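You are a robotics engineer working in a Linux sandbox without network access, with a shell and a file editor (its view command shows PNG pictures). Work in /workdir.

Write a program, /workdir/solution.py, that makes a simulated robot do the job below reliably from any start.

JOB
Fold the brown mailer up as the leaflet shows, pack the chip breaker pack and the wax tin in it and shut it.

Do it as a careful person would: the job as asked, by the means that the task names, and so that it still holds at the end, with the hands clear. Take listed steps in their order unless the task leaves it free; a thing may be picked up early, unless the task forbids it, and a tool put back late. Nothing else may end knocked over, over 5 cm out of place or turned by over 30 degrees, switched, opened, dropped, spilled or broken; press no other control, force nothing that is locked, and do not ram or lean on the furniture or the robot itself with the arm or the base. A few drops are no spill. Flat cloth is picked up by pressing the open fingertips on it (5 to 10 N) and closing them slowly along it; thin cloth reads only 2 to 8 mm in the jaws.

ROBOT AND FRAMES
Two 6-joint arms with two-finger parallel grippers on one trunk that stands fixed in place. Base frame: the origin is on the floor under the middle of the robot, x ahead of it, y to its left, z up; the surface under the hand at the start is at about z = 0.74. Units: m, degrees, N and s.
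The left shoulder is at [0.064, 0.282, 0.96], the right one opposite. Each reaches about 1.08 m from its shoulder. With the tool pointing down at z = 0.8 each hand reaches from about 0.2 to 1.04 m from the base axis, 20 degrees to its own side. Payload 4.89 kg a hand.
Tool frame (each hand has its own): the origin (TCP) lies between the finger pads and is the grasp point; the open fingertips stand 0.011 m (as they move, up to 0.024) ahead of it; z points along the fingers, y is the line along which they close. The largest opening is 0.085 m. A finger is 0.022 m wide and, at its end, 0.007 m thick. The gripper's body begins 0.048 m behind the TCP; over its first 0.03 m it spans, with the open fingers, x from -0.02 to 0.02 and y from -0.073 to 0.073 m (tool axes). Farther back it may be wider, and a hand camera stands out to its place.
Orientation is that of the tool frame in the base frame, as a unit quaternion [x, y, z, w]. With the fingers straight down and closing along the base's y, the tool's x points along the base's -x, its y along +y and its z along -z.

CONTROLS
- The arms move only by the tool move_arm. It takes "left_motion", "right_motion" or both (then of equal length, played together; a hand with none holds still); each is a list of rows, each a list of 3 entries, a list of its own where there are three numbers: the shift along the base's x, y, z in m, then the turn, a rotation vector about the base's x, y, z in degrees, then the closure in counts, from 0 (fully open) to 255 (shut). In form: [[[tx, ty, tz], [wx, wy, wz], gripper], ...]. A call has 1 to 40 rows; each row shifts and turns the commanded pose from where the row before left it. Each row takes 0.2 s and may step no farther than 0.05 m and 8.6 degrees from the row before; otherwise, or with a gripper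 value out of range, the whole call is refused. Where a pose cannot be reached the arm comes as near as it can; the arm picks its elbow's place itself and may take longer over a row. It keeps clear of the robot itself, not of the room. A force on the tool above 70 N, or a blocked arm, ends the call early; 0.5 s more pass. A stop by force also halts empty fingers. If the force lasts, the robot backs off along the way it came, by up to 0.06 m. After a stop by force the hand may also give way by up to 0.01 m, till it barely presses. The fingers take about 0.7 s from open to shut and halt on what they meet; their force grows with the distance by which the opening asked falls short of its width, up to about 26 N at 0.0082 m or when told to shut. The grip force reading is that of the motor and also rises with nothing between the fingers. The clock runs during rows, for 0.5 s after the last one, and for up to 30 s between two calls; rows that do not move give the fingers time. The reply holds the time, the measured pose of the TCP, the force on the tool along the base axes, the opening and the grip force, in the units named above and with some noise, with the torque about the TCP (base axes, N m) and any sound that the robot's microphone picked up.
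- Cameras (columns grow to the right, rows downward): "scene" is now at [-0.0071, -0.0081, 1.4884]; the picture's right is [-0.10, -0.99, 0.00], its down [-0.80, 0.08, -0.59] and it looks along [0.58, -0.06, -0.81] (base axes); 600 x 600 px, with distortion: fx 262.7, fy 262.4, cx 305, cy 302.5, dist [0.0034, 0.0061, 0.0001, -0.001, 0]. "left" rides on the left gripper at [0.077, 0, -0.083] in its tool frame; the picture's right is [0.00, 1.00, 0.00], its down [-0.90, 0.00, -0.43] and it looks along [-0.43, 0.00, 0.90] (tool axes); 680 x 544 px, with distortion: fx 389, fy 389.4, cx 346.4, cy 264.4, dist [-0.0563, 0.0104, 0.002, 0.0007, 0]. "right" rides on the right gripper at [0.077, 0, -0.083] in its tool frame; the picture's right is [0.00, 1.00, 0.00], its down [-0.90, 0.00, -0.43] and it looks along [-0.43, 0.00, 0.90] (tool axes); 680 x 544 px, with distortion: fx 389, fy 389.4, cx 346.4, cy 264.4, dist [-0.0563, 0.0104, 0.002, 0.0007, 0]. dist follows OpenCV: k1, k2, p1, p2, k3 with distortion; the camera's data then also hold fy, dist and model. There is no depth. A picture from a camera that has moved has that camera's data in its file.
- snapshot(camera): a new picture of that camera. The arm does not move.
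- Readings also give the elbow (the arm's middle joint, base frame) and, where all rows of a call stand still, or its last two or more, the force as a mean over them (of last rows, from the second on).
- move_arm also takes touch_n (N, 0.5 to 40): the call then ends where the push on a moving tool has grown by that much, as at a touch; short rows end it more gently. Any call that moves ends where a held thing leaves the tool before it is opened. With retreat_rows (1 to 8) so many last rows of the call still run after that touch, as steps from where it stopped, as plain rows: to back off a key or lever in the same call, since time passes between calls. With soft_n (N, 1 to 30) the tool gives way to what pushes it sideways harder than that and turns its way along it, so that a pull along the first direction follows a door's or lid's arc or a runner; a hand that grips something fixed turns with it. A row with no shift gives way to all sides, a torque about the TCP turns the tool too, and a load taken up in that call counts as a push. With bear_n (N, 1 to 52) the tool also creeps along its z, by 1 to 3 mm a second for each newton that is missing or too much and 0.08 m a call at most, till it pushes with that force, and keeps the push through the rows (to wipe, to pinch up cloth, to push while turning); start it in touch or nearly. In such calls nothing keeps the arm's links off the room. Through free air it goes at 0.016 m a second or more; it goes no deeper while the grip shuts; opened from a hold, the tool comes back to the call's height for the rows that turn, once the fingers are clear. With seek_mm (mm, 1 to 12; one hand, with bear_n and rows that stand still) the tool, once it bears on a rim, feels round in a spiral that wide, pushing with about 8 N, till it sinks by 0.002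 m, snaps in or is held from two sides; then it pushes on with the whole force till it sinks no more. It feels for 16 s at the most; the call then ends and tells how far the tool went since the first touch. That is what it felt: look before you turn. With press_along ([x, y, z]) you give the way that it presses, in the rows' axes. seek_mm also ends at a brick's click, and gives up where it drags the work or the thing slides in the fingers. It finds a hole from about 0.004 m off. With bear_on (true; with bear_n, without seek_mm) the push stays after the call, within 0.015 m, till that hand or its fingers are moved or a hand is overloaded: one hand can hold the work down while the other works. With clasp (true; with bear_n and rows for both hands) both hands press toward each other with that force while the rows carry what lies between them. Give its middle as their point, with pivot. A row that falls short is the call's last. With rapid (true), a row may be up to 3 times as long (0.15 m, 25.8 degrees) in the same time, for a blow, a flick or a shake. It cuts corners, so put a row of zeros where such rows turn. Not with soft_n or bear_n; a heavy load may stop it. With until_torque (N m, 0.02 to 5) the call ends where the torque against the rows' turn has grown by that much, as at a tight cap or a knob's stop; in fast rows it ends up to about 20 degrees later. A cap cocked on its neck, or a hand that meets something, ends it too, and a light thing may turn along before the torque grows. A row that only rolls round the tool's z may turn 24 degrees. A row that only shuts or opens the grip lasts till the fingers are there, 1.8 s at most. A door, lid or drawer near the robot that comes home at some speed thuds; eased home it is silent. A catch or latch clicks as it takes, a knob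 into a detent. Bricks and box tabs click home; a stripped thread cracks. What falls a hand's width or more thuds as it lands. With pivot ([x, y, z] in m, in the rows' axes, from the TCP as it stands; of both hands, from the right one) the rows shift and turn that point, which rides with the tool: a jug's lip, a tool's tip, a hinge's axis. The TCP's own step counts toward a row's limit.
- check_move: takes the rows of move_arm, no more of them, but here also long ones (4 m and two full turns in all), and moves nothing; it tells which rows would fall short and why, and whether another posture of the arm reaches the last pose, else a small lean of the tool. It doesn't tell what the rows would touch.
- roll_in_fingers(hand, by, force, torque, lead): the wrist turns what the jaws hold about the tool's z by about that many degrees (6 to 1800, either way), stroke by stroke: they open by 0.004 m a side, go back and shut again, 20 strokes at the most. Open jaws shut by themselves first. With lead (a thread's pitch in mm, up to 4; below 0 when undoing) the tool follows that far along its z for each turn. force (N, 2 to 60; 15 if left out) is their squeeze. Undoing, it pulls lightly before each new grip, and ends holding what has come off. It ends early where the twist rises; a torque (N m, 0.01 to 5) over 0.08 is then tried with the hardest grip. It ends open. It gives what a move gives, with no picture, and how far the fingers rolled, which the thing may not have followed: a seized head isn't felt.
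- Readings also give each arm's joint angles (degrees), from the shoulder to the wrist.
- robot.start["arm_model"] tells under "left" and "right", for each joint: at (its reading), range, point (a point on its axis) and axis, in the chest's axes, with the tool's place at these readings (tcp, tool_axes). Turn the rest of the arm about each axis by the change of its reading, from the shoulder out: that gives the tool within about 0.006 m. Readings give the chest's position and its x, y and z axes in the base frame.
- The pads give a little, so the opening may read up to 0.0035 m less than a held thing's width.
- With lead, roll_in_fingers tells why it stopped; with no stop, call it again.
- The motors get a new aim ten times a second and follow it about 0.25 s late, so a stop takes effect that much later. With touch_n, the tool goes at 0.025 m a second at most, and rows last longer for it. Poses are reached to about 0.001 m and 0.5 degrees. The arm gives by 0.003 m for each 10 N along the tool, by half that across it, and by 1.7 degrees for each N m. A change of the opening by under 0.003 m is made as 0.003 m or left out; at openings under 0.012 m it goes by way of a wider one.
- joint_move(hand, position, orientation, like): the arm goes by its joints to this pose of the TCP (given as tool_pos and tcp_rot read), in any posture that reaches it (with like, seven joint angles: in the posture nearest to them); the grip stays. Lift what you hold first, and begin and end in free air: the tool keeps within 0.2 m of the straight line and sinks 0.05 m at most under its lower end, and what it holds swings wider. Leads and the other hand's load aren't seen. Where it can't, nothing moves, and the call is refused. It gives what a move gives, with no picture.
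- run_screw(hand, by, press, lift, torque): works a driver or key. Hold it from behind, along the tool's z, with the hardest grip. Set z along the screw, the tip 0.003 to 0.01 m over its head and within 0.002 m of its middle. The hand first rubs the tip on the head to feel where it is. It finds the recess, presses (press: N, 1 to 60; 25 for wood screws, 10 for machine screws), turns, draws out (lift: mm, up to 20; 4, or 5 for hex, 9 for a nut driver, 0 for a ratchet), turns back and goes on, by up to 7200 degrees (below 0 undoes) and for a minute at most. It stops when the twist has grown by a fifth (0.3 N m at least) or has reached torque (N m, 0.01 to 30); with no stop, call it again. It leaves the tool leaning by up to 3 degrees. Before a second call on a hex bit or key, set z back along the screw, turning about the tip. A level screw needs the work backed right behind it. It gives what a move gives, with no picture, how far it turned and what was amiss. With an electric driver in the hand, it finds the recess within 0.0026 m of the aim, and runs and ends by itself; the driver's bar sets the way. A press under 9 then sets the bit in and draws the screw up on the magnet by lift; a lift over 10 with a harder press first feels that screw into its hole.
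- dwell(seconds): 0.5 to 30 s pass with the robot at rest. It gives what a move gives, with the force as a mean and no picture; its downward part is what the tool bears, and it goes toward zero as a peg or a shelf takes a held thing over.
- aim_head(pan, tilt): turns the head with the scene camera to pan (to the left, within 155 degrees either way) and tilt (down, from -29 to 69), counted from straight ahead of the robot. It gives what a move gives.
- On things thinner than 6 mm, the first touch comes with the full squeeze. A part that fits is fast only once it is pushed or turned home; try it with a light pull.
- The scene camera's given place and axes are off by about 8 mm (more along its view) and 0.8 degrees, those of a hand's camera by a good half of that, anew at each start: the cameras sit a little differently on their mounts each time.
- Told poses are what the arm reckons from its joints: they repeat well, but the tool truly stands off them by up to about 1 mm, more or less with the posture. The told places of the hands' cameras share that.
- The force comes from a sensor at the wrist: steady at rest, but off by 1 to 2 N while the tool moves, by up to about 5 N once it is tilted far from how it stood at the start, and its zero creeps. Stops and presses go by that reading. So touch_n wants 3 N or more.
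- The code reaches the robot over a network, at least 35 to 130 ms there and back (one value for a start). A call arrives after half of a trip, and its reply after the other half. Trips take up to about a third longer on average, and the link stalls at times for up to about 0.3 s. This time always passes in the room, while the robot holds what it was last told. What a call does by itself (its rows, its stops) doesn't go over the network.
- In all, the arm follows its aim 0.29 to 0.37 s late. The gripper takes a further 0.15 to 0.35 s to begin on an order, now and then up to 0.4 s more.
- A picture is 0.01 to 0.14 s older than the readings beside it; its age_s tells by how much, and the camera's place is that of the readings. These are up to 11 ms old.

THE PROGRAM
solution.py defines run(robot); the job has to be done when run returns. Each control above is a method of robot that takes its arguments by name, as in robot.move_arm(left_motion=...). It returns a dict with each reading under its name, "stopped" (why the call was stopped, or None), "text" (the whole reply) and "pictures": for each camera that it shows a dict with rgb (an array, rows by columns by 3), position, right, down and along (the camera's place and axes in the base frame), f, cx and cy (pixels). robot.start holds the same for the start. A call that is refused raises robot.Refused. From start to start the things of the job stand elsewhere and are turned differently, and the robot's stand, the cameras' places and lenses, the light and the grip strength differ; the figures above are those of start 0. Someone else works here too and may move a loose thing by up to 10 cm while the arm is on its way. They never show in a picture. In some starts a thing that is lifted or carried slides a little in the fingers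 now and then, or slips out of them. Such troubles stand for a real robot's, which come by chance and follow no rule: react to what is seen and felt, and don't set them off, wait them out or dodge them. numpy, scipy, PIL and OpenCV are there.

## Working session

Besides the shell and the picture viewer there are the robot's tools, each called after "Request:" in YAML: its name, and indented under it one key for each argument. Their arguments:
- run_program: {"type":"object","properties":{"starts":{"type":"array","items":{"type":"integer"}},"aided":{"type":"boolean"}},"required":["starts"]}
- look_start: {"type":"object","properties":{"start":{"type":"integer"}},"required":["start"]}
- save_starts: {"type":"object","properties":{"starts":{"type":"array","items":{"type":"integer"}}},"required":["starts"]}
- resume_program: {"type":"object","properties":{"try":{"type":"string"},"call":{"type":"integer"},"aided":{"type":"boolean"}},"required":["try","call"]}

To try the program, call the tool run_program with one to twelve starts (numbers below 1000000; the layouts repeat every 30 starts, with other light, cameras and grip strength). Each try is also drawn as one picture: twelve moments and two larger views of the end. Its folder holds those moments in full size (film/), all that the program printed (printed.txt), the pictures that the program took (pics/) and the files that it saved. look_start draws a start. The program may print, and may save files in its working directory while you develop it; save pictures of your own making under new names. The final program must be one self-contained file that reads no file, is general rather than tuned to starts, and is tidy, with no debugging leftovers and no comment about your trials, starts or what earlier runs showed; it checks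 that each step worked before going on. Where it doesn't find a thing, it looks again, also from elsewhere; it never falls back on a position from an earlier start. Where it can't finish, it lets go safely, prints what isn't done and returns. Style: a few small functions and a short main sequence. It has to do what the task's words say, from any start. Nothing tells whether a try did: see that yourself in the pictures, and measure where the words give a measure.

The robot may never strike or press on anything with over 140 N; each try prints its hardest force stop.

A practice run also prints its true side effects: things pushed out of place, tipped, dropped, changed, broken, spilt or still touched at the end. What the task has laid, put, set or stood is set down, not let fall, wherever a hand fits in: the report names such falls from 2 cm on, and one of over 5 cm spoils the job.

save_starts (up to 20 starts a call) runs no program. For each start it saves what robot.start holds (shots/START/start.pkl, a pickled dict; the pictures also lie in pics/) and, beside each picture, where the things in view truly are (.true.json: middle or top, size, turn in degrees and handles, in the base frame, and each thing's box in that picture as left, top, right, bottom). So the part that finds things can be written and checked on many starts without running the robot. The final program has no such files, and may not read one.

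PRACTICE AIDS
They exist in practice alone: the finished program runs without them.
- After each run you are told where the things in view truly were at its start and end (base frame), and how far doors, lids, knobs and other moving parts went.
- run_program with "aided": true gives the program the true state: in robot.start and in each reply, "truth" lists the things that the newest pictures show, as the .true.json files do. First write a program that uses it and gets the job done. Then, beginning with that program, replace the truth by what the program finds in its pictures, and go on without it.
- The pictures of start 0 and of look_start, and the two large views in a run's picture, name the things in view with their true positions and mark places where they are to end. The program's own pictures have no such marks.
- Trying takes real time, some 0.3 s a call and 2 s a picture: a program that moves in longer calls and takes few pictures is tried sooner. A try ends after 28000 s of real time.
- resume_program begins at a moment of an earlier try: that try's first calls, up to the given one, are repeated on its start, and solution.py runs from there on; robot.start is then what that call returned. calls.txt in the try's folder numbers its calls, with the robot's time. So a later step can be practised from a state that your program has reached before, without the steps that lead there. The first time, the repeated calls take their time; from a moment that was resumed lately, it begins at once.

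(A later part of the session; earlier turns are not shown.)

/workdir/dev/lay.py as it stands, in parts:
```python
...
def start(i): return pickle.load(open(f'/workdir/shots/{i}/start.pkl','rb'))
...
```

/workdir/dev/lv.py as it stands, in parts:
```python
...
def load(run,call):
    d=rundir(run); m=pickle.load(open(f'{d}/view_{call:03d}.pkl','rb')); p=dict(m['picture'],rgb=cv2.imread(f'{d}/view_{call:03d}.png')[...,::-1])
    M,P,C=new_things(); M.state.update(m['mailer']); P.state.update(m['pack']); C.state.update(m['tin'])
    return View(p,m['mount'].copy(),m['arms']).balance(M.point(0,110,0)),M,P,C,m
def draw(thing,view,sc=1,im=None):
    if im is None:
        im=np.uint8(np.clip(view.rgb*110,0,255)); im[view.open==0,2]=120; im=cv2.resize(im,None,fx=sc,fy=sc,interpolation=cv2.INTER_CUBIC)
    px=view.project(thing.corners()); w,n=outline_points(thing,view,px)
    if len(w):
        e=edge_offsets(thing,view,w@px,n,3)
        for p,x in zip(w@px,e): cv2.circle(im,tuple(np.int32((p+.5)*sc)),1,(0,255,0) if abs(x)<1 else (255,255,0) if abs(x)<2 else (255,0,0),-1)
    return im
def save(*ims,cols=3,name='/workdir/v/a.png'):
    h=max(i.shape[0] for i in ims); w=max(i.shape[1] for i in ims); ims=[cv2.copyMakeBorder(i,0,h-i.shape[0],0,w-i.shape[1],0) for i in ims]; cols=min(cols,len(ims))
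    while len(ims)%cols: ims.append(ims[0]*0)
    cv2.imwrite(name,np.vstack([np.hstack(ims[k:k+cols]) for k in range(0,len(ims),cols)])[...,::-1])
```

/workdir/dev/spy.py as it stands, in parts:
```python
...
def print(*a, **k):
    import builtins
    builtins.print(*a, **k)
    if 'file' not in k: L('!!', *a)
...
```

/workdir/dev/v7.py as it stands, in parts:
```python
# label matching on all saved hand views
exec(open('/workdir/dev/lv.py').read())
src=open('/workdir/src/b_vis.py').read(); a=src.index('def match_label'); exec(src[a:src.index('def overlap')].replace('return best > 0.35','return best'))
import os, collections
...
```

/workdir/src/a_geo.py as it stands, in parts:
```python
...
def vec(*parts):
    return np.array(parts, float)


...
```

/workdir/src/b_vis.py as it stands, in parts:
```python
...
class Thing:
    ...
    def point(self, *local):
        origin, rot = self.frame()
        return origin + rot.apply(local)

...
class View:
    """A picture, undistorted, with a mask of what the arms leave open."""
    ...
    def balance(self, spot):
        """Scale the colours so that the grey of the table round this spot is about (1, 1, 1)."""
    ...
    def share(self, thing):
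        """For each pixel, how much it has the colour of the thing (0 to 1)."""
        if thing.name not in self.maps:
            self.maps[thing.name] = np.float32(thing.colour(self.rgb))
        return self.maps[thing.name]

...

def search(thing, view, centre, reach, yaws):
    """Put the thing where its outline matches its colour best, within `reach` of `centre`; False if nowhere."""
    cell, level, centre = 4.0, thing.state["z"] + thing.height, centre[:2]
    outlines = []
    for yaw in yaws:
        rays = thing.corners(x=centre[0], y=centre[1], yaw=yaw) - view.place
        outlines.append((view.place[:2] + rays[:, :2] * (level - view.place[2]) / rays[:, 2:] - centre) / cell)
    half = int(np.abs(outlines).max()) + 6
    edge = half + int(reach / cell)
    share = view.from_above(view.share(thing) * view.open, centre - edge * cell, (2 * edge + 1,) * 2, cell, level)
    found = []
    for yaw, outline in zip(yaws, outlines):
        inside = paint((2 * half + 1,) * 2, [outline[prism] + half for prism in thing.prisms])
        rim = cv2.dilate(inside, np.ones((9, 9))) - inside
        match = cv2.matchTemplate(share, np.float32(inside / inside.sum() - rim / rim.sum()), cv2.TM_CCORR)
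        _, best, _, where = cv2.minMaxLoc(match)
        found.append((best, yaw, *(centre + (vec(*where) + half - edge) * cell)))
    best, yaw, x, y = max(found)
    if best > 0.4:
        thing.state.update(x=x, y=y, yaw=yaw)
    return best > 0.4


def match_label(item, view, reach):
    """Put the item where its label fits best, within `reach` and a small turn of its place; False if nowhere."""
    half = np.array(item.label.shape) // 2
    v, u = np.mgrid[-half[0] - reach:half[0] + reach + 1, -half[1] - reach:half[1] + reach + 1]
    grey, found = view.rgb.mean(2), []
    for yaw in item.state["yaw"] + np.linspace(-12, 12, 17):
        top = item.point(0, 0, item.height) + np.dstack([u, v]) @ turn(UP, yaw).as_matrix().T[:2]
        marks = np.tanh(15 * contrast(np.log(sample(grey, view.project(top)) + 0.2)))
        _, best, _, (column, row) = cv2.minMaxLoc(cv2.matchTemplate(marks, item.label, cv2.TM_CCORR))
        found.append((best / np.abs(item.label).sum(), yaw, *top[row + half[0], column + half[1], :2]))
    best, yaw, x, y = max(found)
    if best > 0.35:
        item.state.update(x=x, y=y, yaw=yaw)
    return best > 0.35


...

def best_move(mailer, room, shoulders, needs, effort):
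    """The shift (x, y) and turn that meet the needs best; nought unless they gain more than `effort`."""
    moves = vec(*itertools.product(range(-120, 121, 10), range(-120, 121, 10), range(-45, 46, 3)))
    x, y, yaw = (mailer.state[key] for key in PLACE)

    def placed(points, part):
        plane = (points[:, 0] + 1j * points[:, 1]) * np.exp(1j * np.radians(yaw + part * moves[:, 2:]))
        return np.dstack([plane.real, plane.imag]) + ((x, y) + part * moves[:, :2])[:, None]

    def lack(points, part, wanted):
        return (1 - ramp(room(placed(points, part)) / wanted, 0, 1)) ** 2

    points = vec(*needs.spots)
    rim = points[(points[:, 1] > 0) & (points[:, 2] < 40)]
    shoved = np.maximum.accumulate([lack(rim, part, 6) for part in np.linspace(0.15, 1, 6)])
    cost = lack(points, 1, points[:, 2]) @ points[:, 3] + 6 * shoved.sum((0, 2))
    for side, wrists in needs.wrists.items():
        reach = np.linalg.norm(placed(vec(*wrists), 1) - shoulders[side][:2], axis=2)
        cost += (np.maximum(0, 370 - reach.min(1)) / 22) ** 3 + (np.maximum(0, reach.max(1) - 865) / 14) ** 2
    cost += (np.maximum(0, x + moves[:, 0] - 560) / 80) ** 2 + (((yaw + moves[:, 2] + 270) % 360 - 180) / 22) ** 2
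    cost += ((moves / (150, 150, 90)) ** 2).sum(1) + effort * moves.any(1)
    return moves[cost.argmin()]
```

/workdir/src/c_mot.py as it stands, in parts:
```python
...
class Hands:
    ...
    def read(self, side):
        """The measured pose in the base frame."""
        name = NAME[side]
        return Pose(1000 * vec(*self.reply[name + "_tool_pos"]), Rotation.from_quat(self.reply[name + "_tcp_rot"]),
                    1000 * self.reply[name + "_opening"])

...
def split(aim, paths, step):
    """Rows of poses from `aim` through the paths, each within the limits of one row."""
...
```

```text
truly, parts that move: brown mailer right front ear turns from 90 (shut) to 0 (open) degrees: -0 at the start, -0.2 to 158.3 on the way, 89.5 at the end; brown mailer right inner wall turns from 90 (shut) to 0 (open) degrees: 0 at the start, -0.1 to 119.3 on the way, 87 at the end; brown mailer right wall top turns from 90 (shut) to 0 (open) degrees: 0 at the start, 0 to 96.8 on the way, 92.3 at the end; brown mailer right outer wall turns from 90 (shut) to 0 (open) degrees: -0 at the start, -0.1 to 90.5 on the way, 89.5 at the end; brown mailer left inner wall turns from 90 (shut) to 0 (open) degrees: 0 at the start, 0 to 112.9 on the way, 91.6 at the end; brown mailer left front ear turns from 90 (shut) to 0 (open) degrees: -0 at the start, -0.2 to 157.8 on the way, 91.1 at the end; brown mailer left wall top turns from 90 (shut) to 0 (open) degrees: 0 at the start, 0 to 94.7 on the way, 87.7 at the end; brown mailer left outer wall turns from 90 (shut) to 0 (open) degrees: -0 at the start, -0.2 to 90.5 on the way, 89.5 at the end
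pack_breakers: the chip breaker pack is not well held
pack_breakers: the chip breaker pack is not well held
The mailer is folded, packed and shut.

start 59: the program ran to its end; ended at 904 s after 386 calls; force stops 0; side effects: none; picture: runs/052_start59/film.png
truly, at the start (base frame, m): brown mailer middle [0.437, -0.038, 0.741], turned -77.0 degrees; chip breaker pack middle [0.587, 0.219, 0.748], turned 131.0 degrees; brown mailer inside top [0.441, -0.037, 0.743], turned -77.0 degrees; wax tin middle [0.562, -0.329, 0.748], turned 16.0 degrees; brown mailer right inner wall middle [0.482, -0.225, 0.741], turned to 0.0 degrees (shut 90.0, open 0.0); brown mailer right wall top middle [0.474, -0.194, 0.741], turned to 0.0 degrees (shut 90.0, open 0.0); brown mailer right back ear middle [0.544, -0.134, 0.741], turned to 0.0 degrees (shut 90.0, open 0.0); brown mailer right outer wall middle [0.467, -0.162, 0.741], turned to -0.0 degrees (shut 90.0, open 0.0); brown mailer right lid wing middle [0.624, -0.105, 0.741], turned to 0.0 degrees (shut 90.0, open 0.0); short lattice strip middle [0.553, 0.357, 0.75], turned -2.0 degrees; short lattice strip middle [0.557, 0.403, 0.75], turned -1.0 degrees; brown mailer right front ear middle [0.384, -0.172, 0.741], turned to -0.0 degrees (shut 90.0, open 0.0); brown mailer left lid wing middle [0.573, 0.106, 0.741], turned to 0.0 degrees (shut 90.0, open 0.0); short lattice strip middle [0.561, 0.449, 0.75], turned 0.0 degrees; brown mailer left back ear middle [0.489, 0.097, 0.741], turned to 0.0 degrees (shut 90.0, open 0.0); walnut brace middle [0.398, 0.357, 0.75], turned 3.0 degrees
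truly, at the end (base frame, m): brown mailer middle [0.473, -0.047, 0.741], turned -87.0 degrees; chip breaker pack middle [0.474, -0.049, 0.751], turned 93.0 degrees; brown mailer inside top [0.477, -0.046, 0.743], turned -87.0 degrees; wax tin middle [0.476, -0.046, 0.767], turned 16.0 degrees; brown mailer right wall top middle [0.478, -0.142, 0.8], turned to 93.2 degrees (shut 90.0, open 0.0); brown mailer left wall top middle [0.467, 0.049, 0.8], turned to 90.6 degrees (shut 90.0, open 0.0); brown mailer right outer wall middle [0.479, -0.145, 0.771], turned to 89.5 degrees (shut 90.0, open 0.0); brown mailer right lid wing middle [0.478, -0.13, 0.777], turned to 98.0 degrees (shut 90.0, open 0.0); brown mailer left outer wall middle [0.467, 0.052, 0.771], turned to 89.5 degrees (shut 90.0, open 0.0); brown mailer left lid wing middle [0.469, 0.038, 0.777], turned to 97.5 degrees (shut 90.0, open 0.0); brown mailer right inner wall middle [0.478, -0.138, 0.771], turned to 86.1 degrees (shut 90.0, open 0.0); brown mailer right back ear middle [0.508, -0.14, 0.769], turned to 89.5 degrees (shut 90.0, open 0.0); brown mailer left inner wall middle [0.467, 0.045, 0.771], turned to 88.8 degrees (shut 90.0, open 0.0); brown mailer right front ear middle [0.448, -0.143, 0.77], turned to 89.5 degrees (shut 90.0, open 0.0); brown mailer lid middle [0.473, -0.046, 0.798], turned to 91.3 degrees (shut 90.0, open 0.0); brown mailer back wall middle [0.526, -0.043, 0.771], turned to 91.1 degrees (shut 90.0, open 0.0)
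truly, parts that move: brown mailer right inner wall turns from 90 (shut) to 0 (open) degrees: 0 at the start, -0.1 to 110.8 on the way, 86.1 at the end; brown mailer right wall top turns from 90 (shut) to 0 (open) degrees: 0 at the start, -0.1 to 98 on the way, 93.2 at the end; brown mailer right back ear turns from 90 (shut) to 0 (open) degrees: 0 at the start, -1.1 to 153.8 on the way, 89.5 at the end; brown mailer right outer wall turns from 90 (shut) to 0 (open) degrees: -0 at the start, -0 to 90.5 on the way, 89.5 at the end; brown mailer right lid wing turns from 90 (shut) to 0 (open) degrees: 0 at the start, -0.8 to 164.8 on the way, 98 at the end; brown mailer right front ear turns from 90 (shut) to 0 (open) degrees: -0 at the start, -0.2 to 156.6 on the way, 89.5 at the end; brown mailer left lid wing turns from 90 (shut) to 0 (open) degrees: 0 at the start, 0 to 164 on the way, 97.5 at the end; brown mailer left back ear turns from 90 (shut) to 0 (open) degrees: 0 at the start, -1.1 to 154.1 on the way, 91.1 at the end
The mailer is folded, packed and shut.
```

```bash
cd /workdir
ls runs/052_start54 runs/052_start54/pics | head -70 | tr '\n' ' '; echo; head -3 runs/052_start54/calls.txt | cut -c1-300; sed -n '262,300p' runs/052_start54/calls.txt | cut -c1-260
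```

```text
runs/052_start54: calls.txt film film.png pics printed.txt solution.py  runs/052_start54/pics: 000_left.json 000_left.png 000_right.json 000_right.png 000_scene.json 000_scene.png 002_scene.json 002_scene.png 018_scene.json 018_scene.png 031_scene.json 031_scene.png 036_right.json 036_right.png 037_left.json 037_left.png 040_right.json 040_right.png 041_left.json 041_left.png 043_right.json 043_right.png 044_left.json 044_left.png 049_scene.json 049_scene.png 051_scene.json 051_scene.png 062_right.json 062_right.png 086_right.json 086_right.png 106_right.json 106_right.png 116_right.json 116_right.png 125_right.json 125_right.png 134_right.json 134_right.png 143_right.json 143_right.png 147_right.json 147_right.png 159_right.json 159_right.png 168_right.json 168_right.png 181_right.json 181_right.png 192_left.json 192_left.png 205_left.json 205_left.png 214_left.json 214_left.png 230_left.json 230_left.png 234_right.json 234_right.png 241_left.json 
1 2.8 s move_arm
2 2.9 s snapshot
3 8.2 s move_arm
262 658.1 s move_arm
263 659.9 s move_arm
264 661.0 s move_arm
265 662.2 s move_arm
266 664.3 s move_arm
267 665.4 s move_arm
268 667.9 s move_arm
269 669.1 s move_arm
270 669.1 s snapshot
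271 670.7 s move_arm
272 674.9 s move_arm
273 678.8 s move_arm
274 678.8 s snapshot
275 682.0 s move_arm
276 682.1 s snapshot
277 684.2 s move_arm
278 685.5 s move_arm
279 687.0 s move_arm
280 688.0 s move_arm
281 690.5 s move_arm
282 690.5 s snapshot
283 694.9 s move_arm
284 695.8 s move_arm
285 696.8 s move_arm
286 697.7 s move_arm
287 698.7 s move_arm
288 699.6 s move_arm
289 700.5 s move_arm
290 701.5 s move_arm
291 702.5 s move_arm
292 706.8 s move_arm
293 709.4 s move_arm
294 713.3 s move_arm
295 713.3 s snapshot
296 716.5 s move_arm
297 716.5 s snapshot
298 718.7 s move_arm
299 720.0 s move_arm
300 721.5 s move_arm
```

View /workdir/runs/052_start54/film.png

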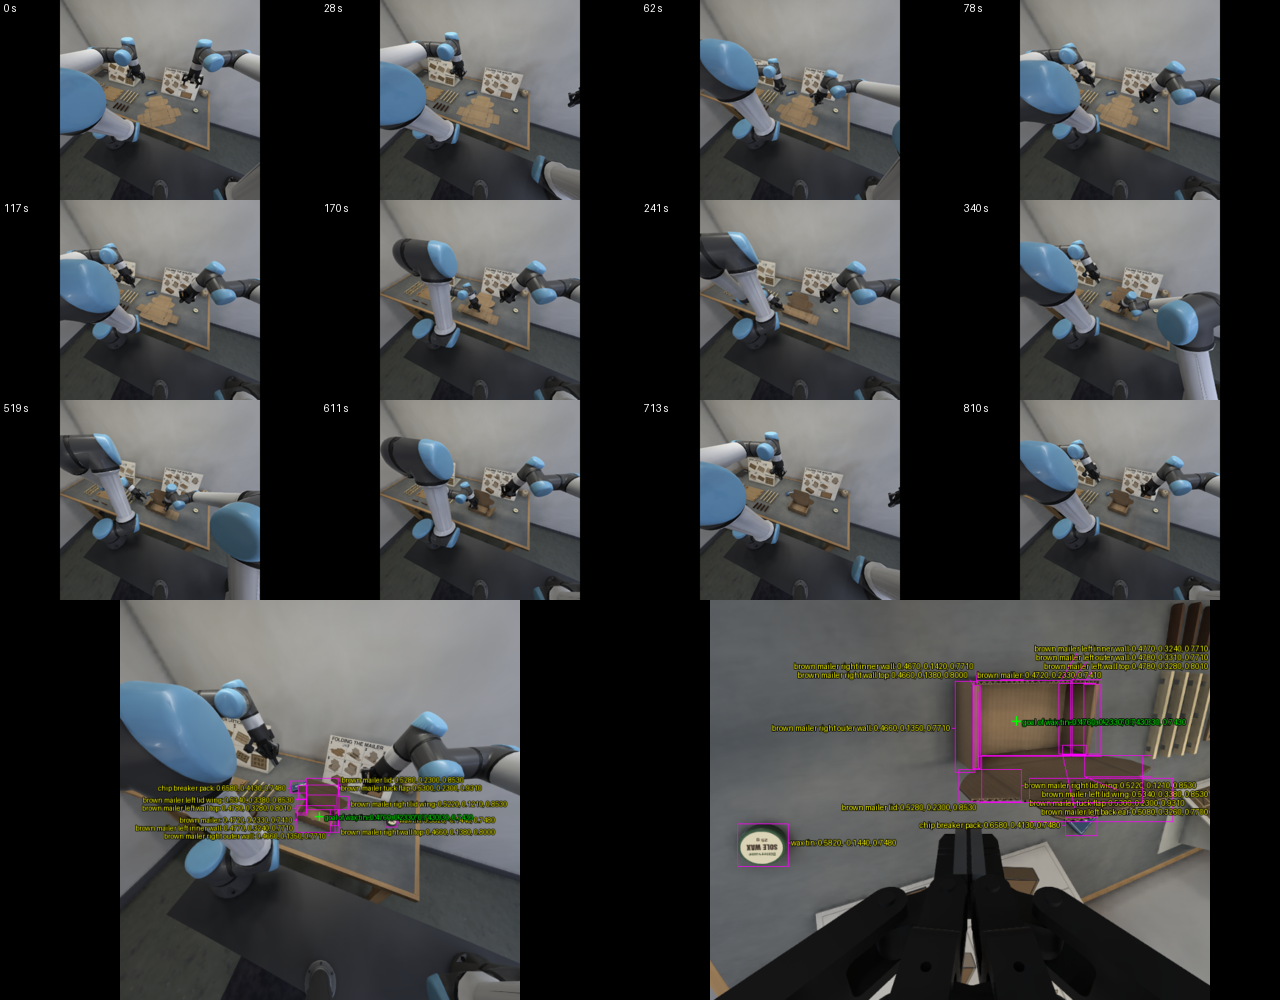

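```bash
cd /workdir && cat > solution.py <<'E'
def run(robot):
    print(robot.start["text"])
E
```

```text
(no output)
```

Request:
resume_program:
  try: "runs/052_start54"
  call: 283

```text
start 54: the program ran to its end; ended at 695 s after 0 calls; force stops 0; side effects: mailer right roll is still touched; picture: runs/053_start54/film.png
truly, at the start (base frame, m): brown mailer middle [0.401, 0.195, 0.741], turned -57.0 degrees; chip breaker pack middle [0.658, 0.413, 0.748], turned 132.0 degrees; brown mailer inside top [0.404, 0.197, 0.743], turned -57.0 degrees; wax tin middle [0.582, -0.144, 0.748], turned -106.0 degrees; brown mailer left lid wing middle [0.481, 0.377, 0.741], turned to 0.0 degrees (shut 90.0, open 0.0); brown mailer right inner wall middle [0.506, 0.033, 0.741], turned to 0.0 degrees (shut 90.0, open 0.0); brown mailer left back ear middle [0.405, 0.339, 0.741], turned to 0.0 degrees (shut 90.0, open 0.0); short lattice strip middle [0.503, 0.557, 0.75], turned -2.0 degrees; brown mailer right wall top middle [0.488, 0.06, 0.741], turned to 0.0 degrees (shut 90.0, open 0.0); brown mailer lid middle [0.539, 0.285, 0.741], turned to -0.0 degrees (shut 90.0, open 0.0); brown mailer right outer wall middle [0.47, 0.088, 0.741], turned to -0.0 degrees (shut 90.0, open 0.0); brown mailer tuck flap middle [0.605, 0.328, 0.741], turned to -0.0 degrees (shut 90.0, open 0.0); brown mailer right back ear middle [0.534, 0.14, 0.741], turned to 0.0 degrees (shut 90.0, open 0.0); short lattice strip middle [0.507, 0.603, 0.75], turned -1.0 degrees; walnut brace middle [0.348, 0.557, 0.75], turned 2.0 degrees; mailer leaflet middle [0.814, 0.093, 0.873], turned -90.0 degrees
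truly, at the end (base frame, m): brown mailer middle [0.47, 0.228, 0.741], turned -94.0 degrees; chip breaker pack middle [0.658, 0.413, 0.748], turned 132.0 degrees; brown mailer inside top [0.474, 0.228, 0.743], turned -94.0 degrees; brown mailer right wall top middle [0.464, 0.134, 0.8], turned to 94.1 degrees (shut 90.0, open 0.0); brown mailer right outer wall middle [0.463, 0.13, 0.771], turned to 90.5 degrees (shut 90.0, open 0.0); brown mailer right inner wall middle [0.464, 0.137, 0.771], turned to 85.7 degrees (shut 90.0, open 0.0); brown mailer right front ear middle [0.433, 0.135, 0.77], turned to 90.7 degrees (shut 90.0, open 0.0); brown mailer right back ear middle [0.494, 0.131, 0.77], turned to 90.8 degrees (shut 90.0, open 0.0); brown mailer right lid wing middle [0.519, 0.116, 0.853], turned to -0.7 degrees (shut 90.0, open 0.0); brown mailer lid middle [0.526, 0.224, 0.853], turned to -1.3 degrees (shut 90.0, open 0.0); brown mailer front wall middle [0.416, 0.231, 0.771], turned to 90.2 degrees (shut 90.0, open 0.0); brown mailer back wall middle [0.524, 0.224, 0.771], turned to 89.4 degrees (shut 90.0, open 0.0); brown mailer tuck flap middle [0.528, 0.224, 0.931], turned to 1.0 degrees (shut 90.0, open 0.0); brown mailer left wall top middle [0.476, 0.323, 0.8], turned to 90.5 degrees (shut 90.0, open 0.0); brown mailer left inner wall middle [0.476, 0.319, 0.771], turned to 88.8 degrees (shut 90.0, open 0.0); brown mailer left back ear middle [0.506, 0.321, 0.77], turned to 89.5 degrees (shut 90.0, open 0.0)
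truly, parts that move: brown mailer left lid wing turns from 90 (shut) to 0 (open) degrees: 0 at the start, 0 to 0.2 on the way, 0.1 at the end; brown mailer right inner wall turns from 90 (shut) to 0 (open) degrees: 0 at the start, -0.1 to 119 on the way, 85.7 at the end; brown mailer left back ear turns from 90 (shut) to 0 (open) degrees: 0 at the start, -1.2 to 154.5 on the way, 89.5 at the end; brown mailer right wall top turns from 90 (shut) to 0 (open) degrees: 0 at the start, 0 to 96.8 on the way, 94.1 at the end; brown mailer lid turns from 90 (shut) to 0 (open) degrees: -0 at the start, -4.2 to 10.2 on the way, -1.3 at the end; brown mailer right outer wall turns from 90 (shut) to 0 (open) degrees: -0 at the start, -0.1 to 90.5 on the way, 90.5 at the end; brown mailer tuck flap turns from 90 (shut) to 0 (open) degrees: -0 at the start, -1.5 to 2.2 on the way, 1 at the end; brown mailer right back ear turns from 90 (shut) to 0 (open) degrees: 0 at the start, -1.2 to 153.1 on the way, 90.8 at the end
time: 694.9
left_tool_pos: [0.3373, 0.4881, 0.9619]
left_tcp_rot: [0.92, 0.391, -0.007, -0.001]
left_wrist_force: [0.6, -0.3, -0.3]
left_ft_torque: [0.08, 0.12, 0.01]
left_opening: 0.0792
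left_gripper_force: 0.1
left_joint angles: [-41.5, -30.6, 0.0, 138.5, 107.2, 90.3, -175.4]
left_elbow: [-0.0968, 0.2722, 1.3259]
left hand out of reach, approached as far as the arm can: row 17 (row 17: joint 6 at its end (1 is at the shoulder); short by 0.006 m and 4.0 degrees)
right_tool_pos: [0.4592, 0.1267, 0.8226]
right_tcp_rot: [0.032, 0.964, 0.263, 0.01]
right_wrist_force: [-5.0, -6.5, 25.8]
right_ft_torque: [-0.06, 0.02, -0.05]
right_opening: 0.0
right_gripper_force: 22.2
right_joint angles: [33.9, 33.7, 0.0, 110.1, 163.7, 66.5, 41.8]
right_elbow: [0.252, -0.2829, 1.3141]
left joints allow a turn about the tool's z of: [0.0, -350.0]
chest position: [-0.0003, -0.0003, 0.9599]
chest axes: [[1.0, 0.0, 0.0005], [0.0, 1.0, 0.0003], [-0.0005, -0.0003, 1.0]]
head pan, tilt: [20.4, 50.0]
```

```bash
cd /workdir && cp dev/final_v1.py solution.py
ls runs/052_start54/pics | grep scene.png | tr '\n' ' '; cat dev/lv.py; python3 - <<'E'
import cv2,numpy as np
a=cv2.imread('/workdir/runs/052_start54/pics/274_scene.png'); b=cv2.imread('/workdir/runs/052_start54/pics/051_scene.png')
cv2.imwrite('/workdir/v/a.png',np.hstack([cv2.resize(x[120:420,50:400],None,fx=2,fy=2,interpolation=cv2.INTER_CUBIC) for x in (a,b)]))
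E
cat runs/052_start54/pics/274_scene.json
```

```text
000_scene.png 002_scene.png 018_scene.png 031_scene.png 049_scene.png 051_scene.png 319_scene.png 340_scene.png 361_scene.png 382_scene.png # helpers to load views saved by the dev wrapper
import sys,time,pickle,glob; sys.path[:0]=['/workdir/dev']
for f in ('a_geo','b_vis'): exec(open(f'/workdir/src/{f}.py').read())
np.set_printoptions(precision=1,suppress=True,linewidth=200)
def new_things():
    return (Thing("mailer",mailer_panels(),3,brown),Item("pack",oblong(67.5,27.5),16,navy,8,oblong(62.5,22.5),1),Item("tin",circle(26.4),17,green_rimmed,5,circle(22.5),-1))
def rundir(r): return sorted(glob.glob(f'/workdir/runs/{r}*'),key=len)[0]
def load(run,call):
    d=rundir(run); m=pickle.load(open(f'{d}/view_{call:03d}.pkl','rb')); p=dict(m['picture'],rgb=cv2.imread(f'{d}/view_{call:03d}.png')[...,::-1])
    M,P,C=new_things(); M.state.update(m['mailer']); P.state.update(m['pack']); C.state.update(m['tin'])
    return View(p,m['mount'].copy(),m['arms']).balance(M.point(0,110,0)),M,P,C,m
def draw(thing,view,sc=1,im=None):
    if im is None:
        im=np.uint8(np.clip(view.rgb*110,0,255)); im[view.open==0,2]=120; im=cv2.resize(im,None,fx=sc,fy=sc,interpolation=cv2.INTER_CUBIC)
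    px=view.project(thing.corners()); w,n=outline_points(thing,view,px)
    if len(w):
        e=edge_offsets(thing,view,w@px,n,3)
        for p,x in zip(w@px,e): cv2.circle(im,tuple(np.int32((p+.5)*sc)),1,(0,255,0) if abs(x)<1 else (255,255,0) if abs(x)<2 else (255,0,0),-1)
    return im
def save(*ims,cols=3,name='/workdir/v/a.png'):
    h=max(i.shape[0] for i in ims); w=max(i.shape[1] for i in ims); ims=[cv2.copyMakeBorder(i,0,h-i.shape[0],0,w-i.shape[1],0) for i in ims]; cols=min(cols,len(ims))
    while len(ims)%cols: ims.append(ims[0]*0)
    cv2.imwrite(name,np.vstack([np.hstack(ims[k:k+cols]) for k in range(0,len(ims),cols)])[...,::-1])[ WARN:0@0.063] global loadsave.cpp:275 findDecoder imread_('/workdir/runs/052_start54/pics/274_scene.png'): can't open/read file: check file path/integrity
Traceback (most recent call last):
  File "<stdin>", line 3, in <module>
TypeError: 'NoneType' object is not subscriptable
cat: runs/052_start54/pics/274_scene.json: No such file or directory
```

View /workdir/v/a.png

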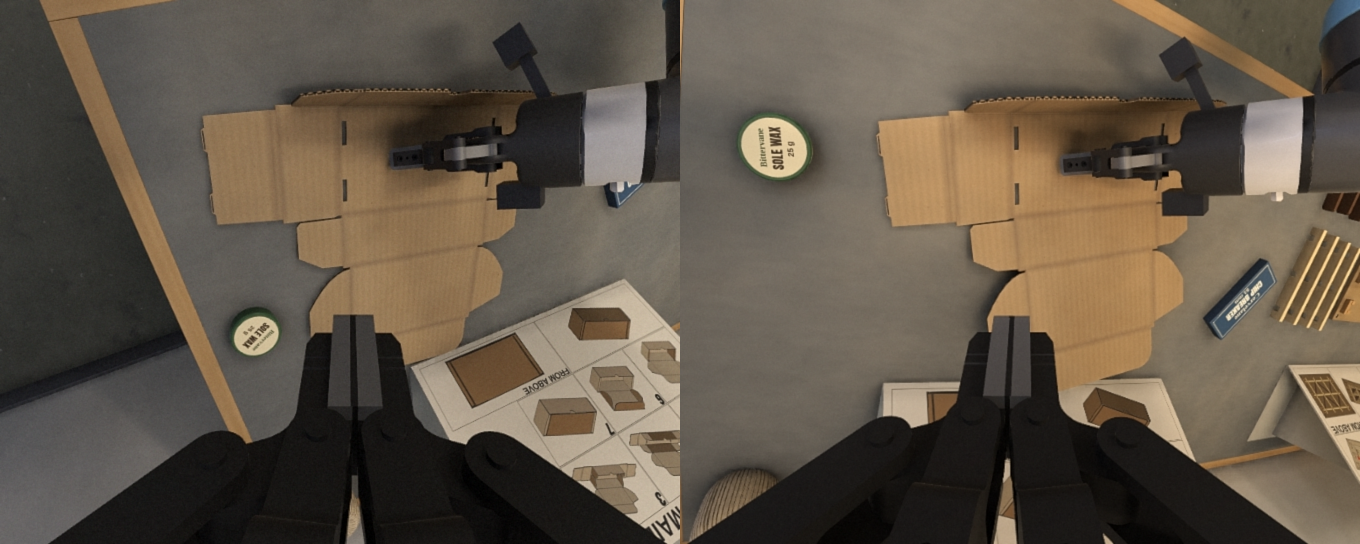

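```bash
cd /workdir && python3 - <<'E'
import cv2,numpy as np
a=cv2.imread('/workdir/runs/052_start54/pics/319_scene.png'); b=cv2.imread('/workdir/runs/052_start54/pics/051_scene.png')
cv2.imwrite('/workdir/v/a.png',np.hstack([cv2.resize(x[120:420,50:400],None,fx=2,fy=2,interpolation=cv2.INTER_CUBIC) for x in (a,b)]))
E
cat runs/052_start54/pics/319_scene.json | tr -d '\n ' 
```

```text
{"position":[-0.0074,0.0291,1.4942],"right":[0.3479,-0.9375,0.0],"down":[-0.7179,-0.2664,-0.6432],"along":[0.603,0.2237,-0.7657],"f":252.8,"cx":305.0,"cy":302.5,"fy":252.5,"dist":[0.0034,0.0061,0.0001,-0.001,0],"model":"radial","age_s":0.027}
```

View /workdir/v/a.png

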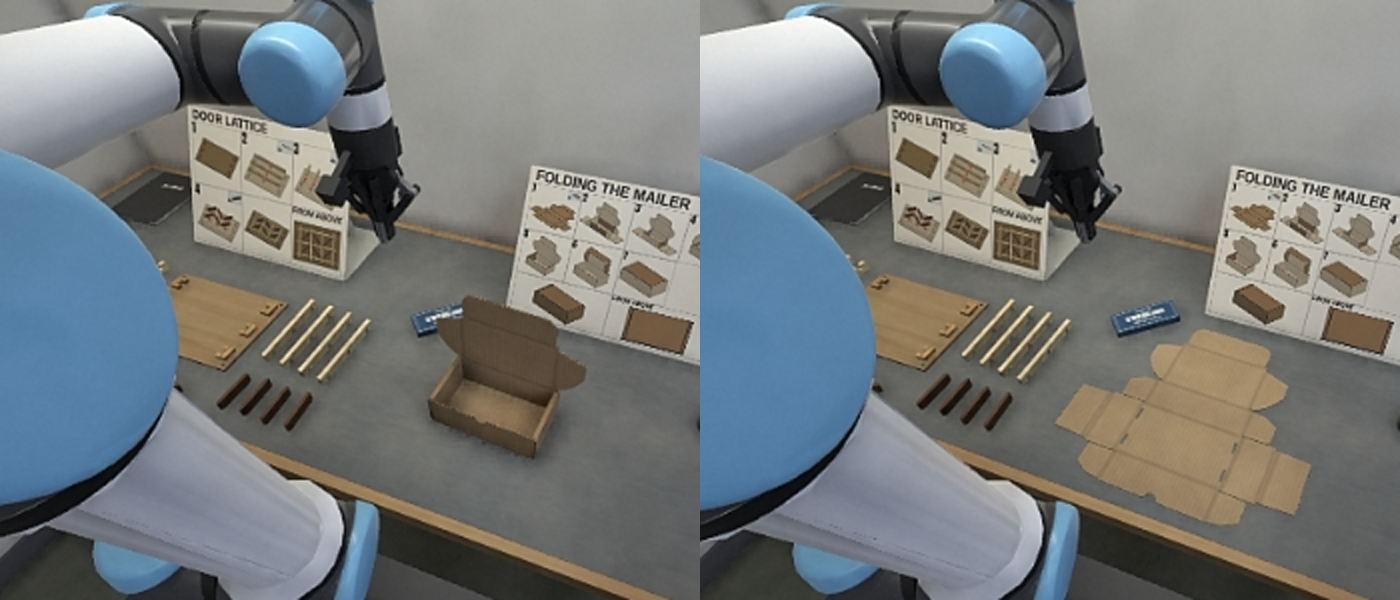

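```bash
cd /workdir && cat > dev/v9.py <<'E'
exec(open('/workdir/dev/lv.py').read())
import json
src=open('/workdir/src/b_vis.py').read()
exec(src[src.index('def search'):src.index('def match_label')].replace('return best > 0.4','return best,x,y,yaw').replace('def search','def score'))
v,M,P,C,m=load('050_start13',[int(f[-7:-4]) for f in sorted(glob.glob('/workdir/runs/050_start13/view_*.pkl')) if pickle.load(open(f,'rb'))['camera']=='scene'][-1])
print(m['shoulders'])
p=json.load(open('/workdir/runs/052_start54/pics/319_scene.json')); p['rgb']=cv2.imread('/workdir/runs/052_start54/pics/319_scene.png')[...,::-1]
M.state.update(x=472,y=233,yaw=-93); P.state.update(x=658,y=413,z=740,yaw=132)
w=View(p,np.zeros(6),m['arms']).balance(M.point(0,110,0))
print(score(P,w,vec(658,413,0),100,range(-180,180,6))); print(score(P,w,vec(658,413,0),550,range(-180,180,6)))
a=draw(P,w); b=np.uint8(np.dstack([w.share(P)*255]*3)); b[w.open==0]//=3
save(a,b)
E
python3 dev/v9.py
```

```text
{1: array([  60. , -420.1,  960. ]), -1: array([ 60. , 419.9, 960. ])}
(0.28237810730934143, np.float64(646.0), np.float64(433.0), 138)
(0.5041557550430298, np.float64(358.0), np.float64(881.0), 42)
```

View /workdir/v/a.png

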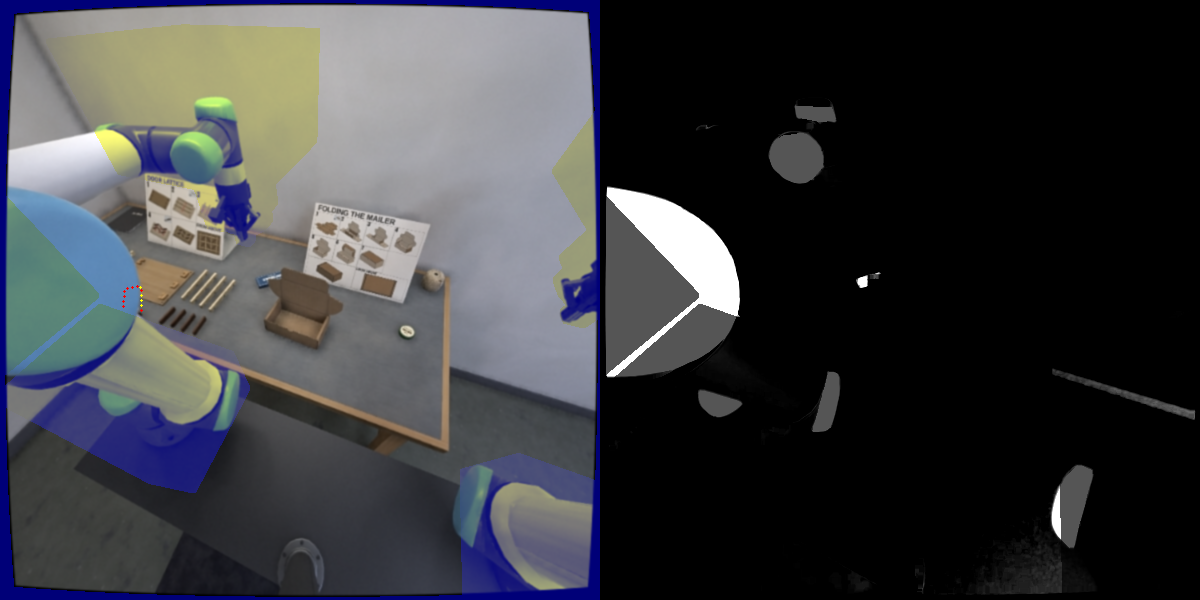

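```bash
cd /workdir && python3 - <<'E'
import cv2,numpy as np,glob,json
rows=[]
for s in (39,58):
    fs=sorted(glob.glob(f'runs/052_start{s}/pics/*.png'))
    sc=[i for i,f in enumerate(fs) if 'scene' in f and int(f.split('/')[-1][:3])>200]
    sel=[f for f in fs[sc[0]:] if 'left' in f]
    sel=[f for f in sel if json.load(open(f[:-3]+'json'))['position'][2]<1.06][:10]
    print(s,[f.split('/')[-1][:3] for f in sel],[fs[i].split('/')[-1][:3] for i in sc])
    ims=[cv2.putText(cv2.resize(cv2.imread(f),(300,240)),f.split('/')[-1][:3],(5,20),0,.7,(0,255,255),2) for f in sel]
    ims+= [ims[0]*0]*(10-len(ims)); rows+= [np.hstack(ims[:5]),np.hstack(ims[5:])]
cv2.imwrite('v/a.png',np.vstack(rows))
E
```

```text
39 ['343', '345', '365', '367', '390', '392', '399', '406'] ['326', '328', '354', '379', '411']
58 ['325', '327', '348', '350', '371', '373', '380', '388'] ['315', '337', '360', '392']
```

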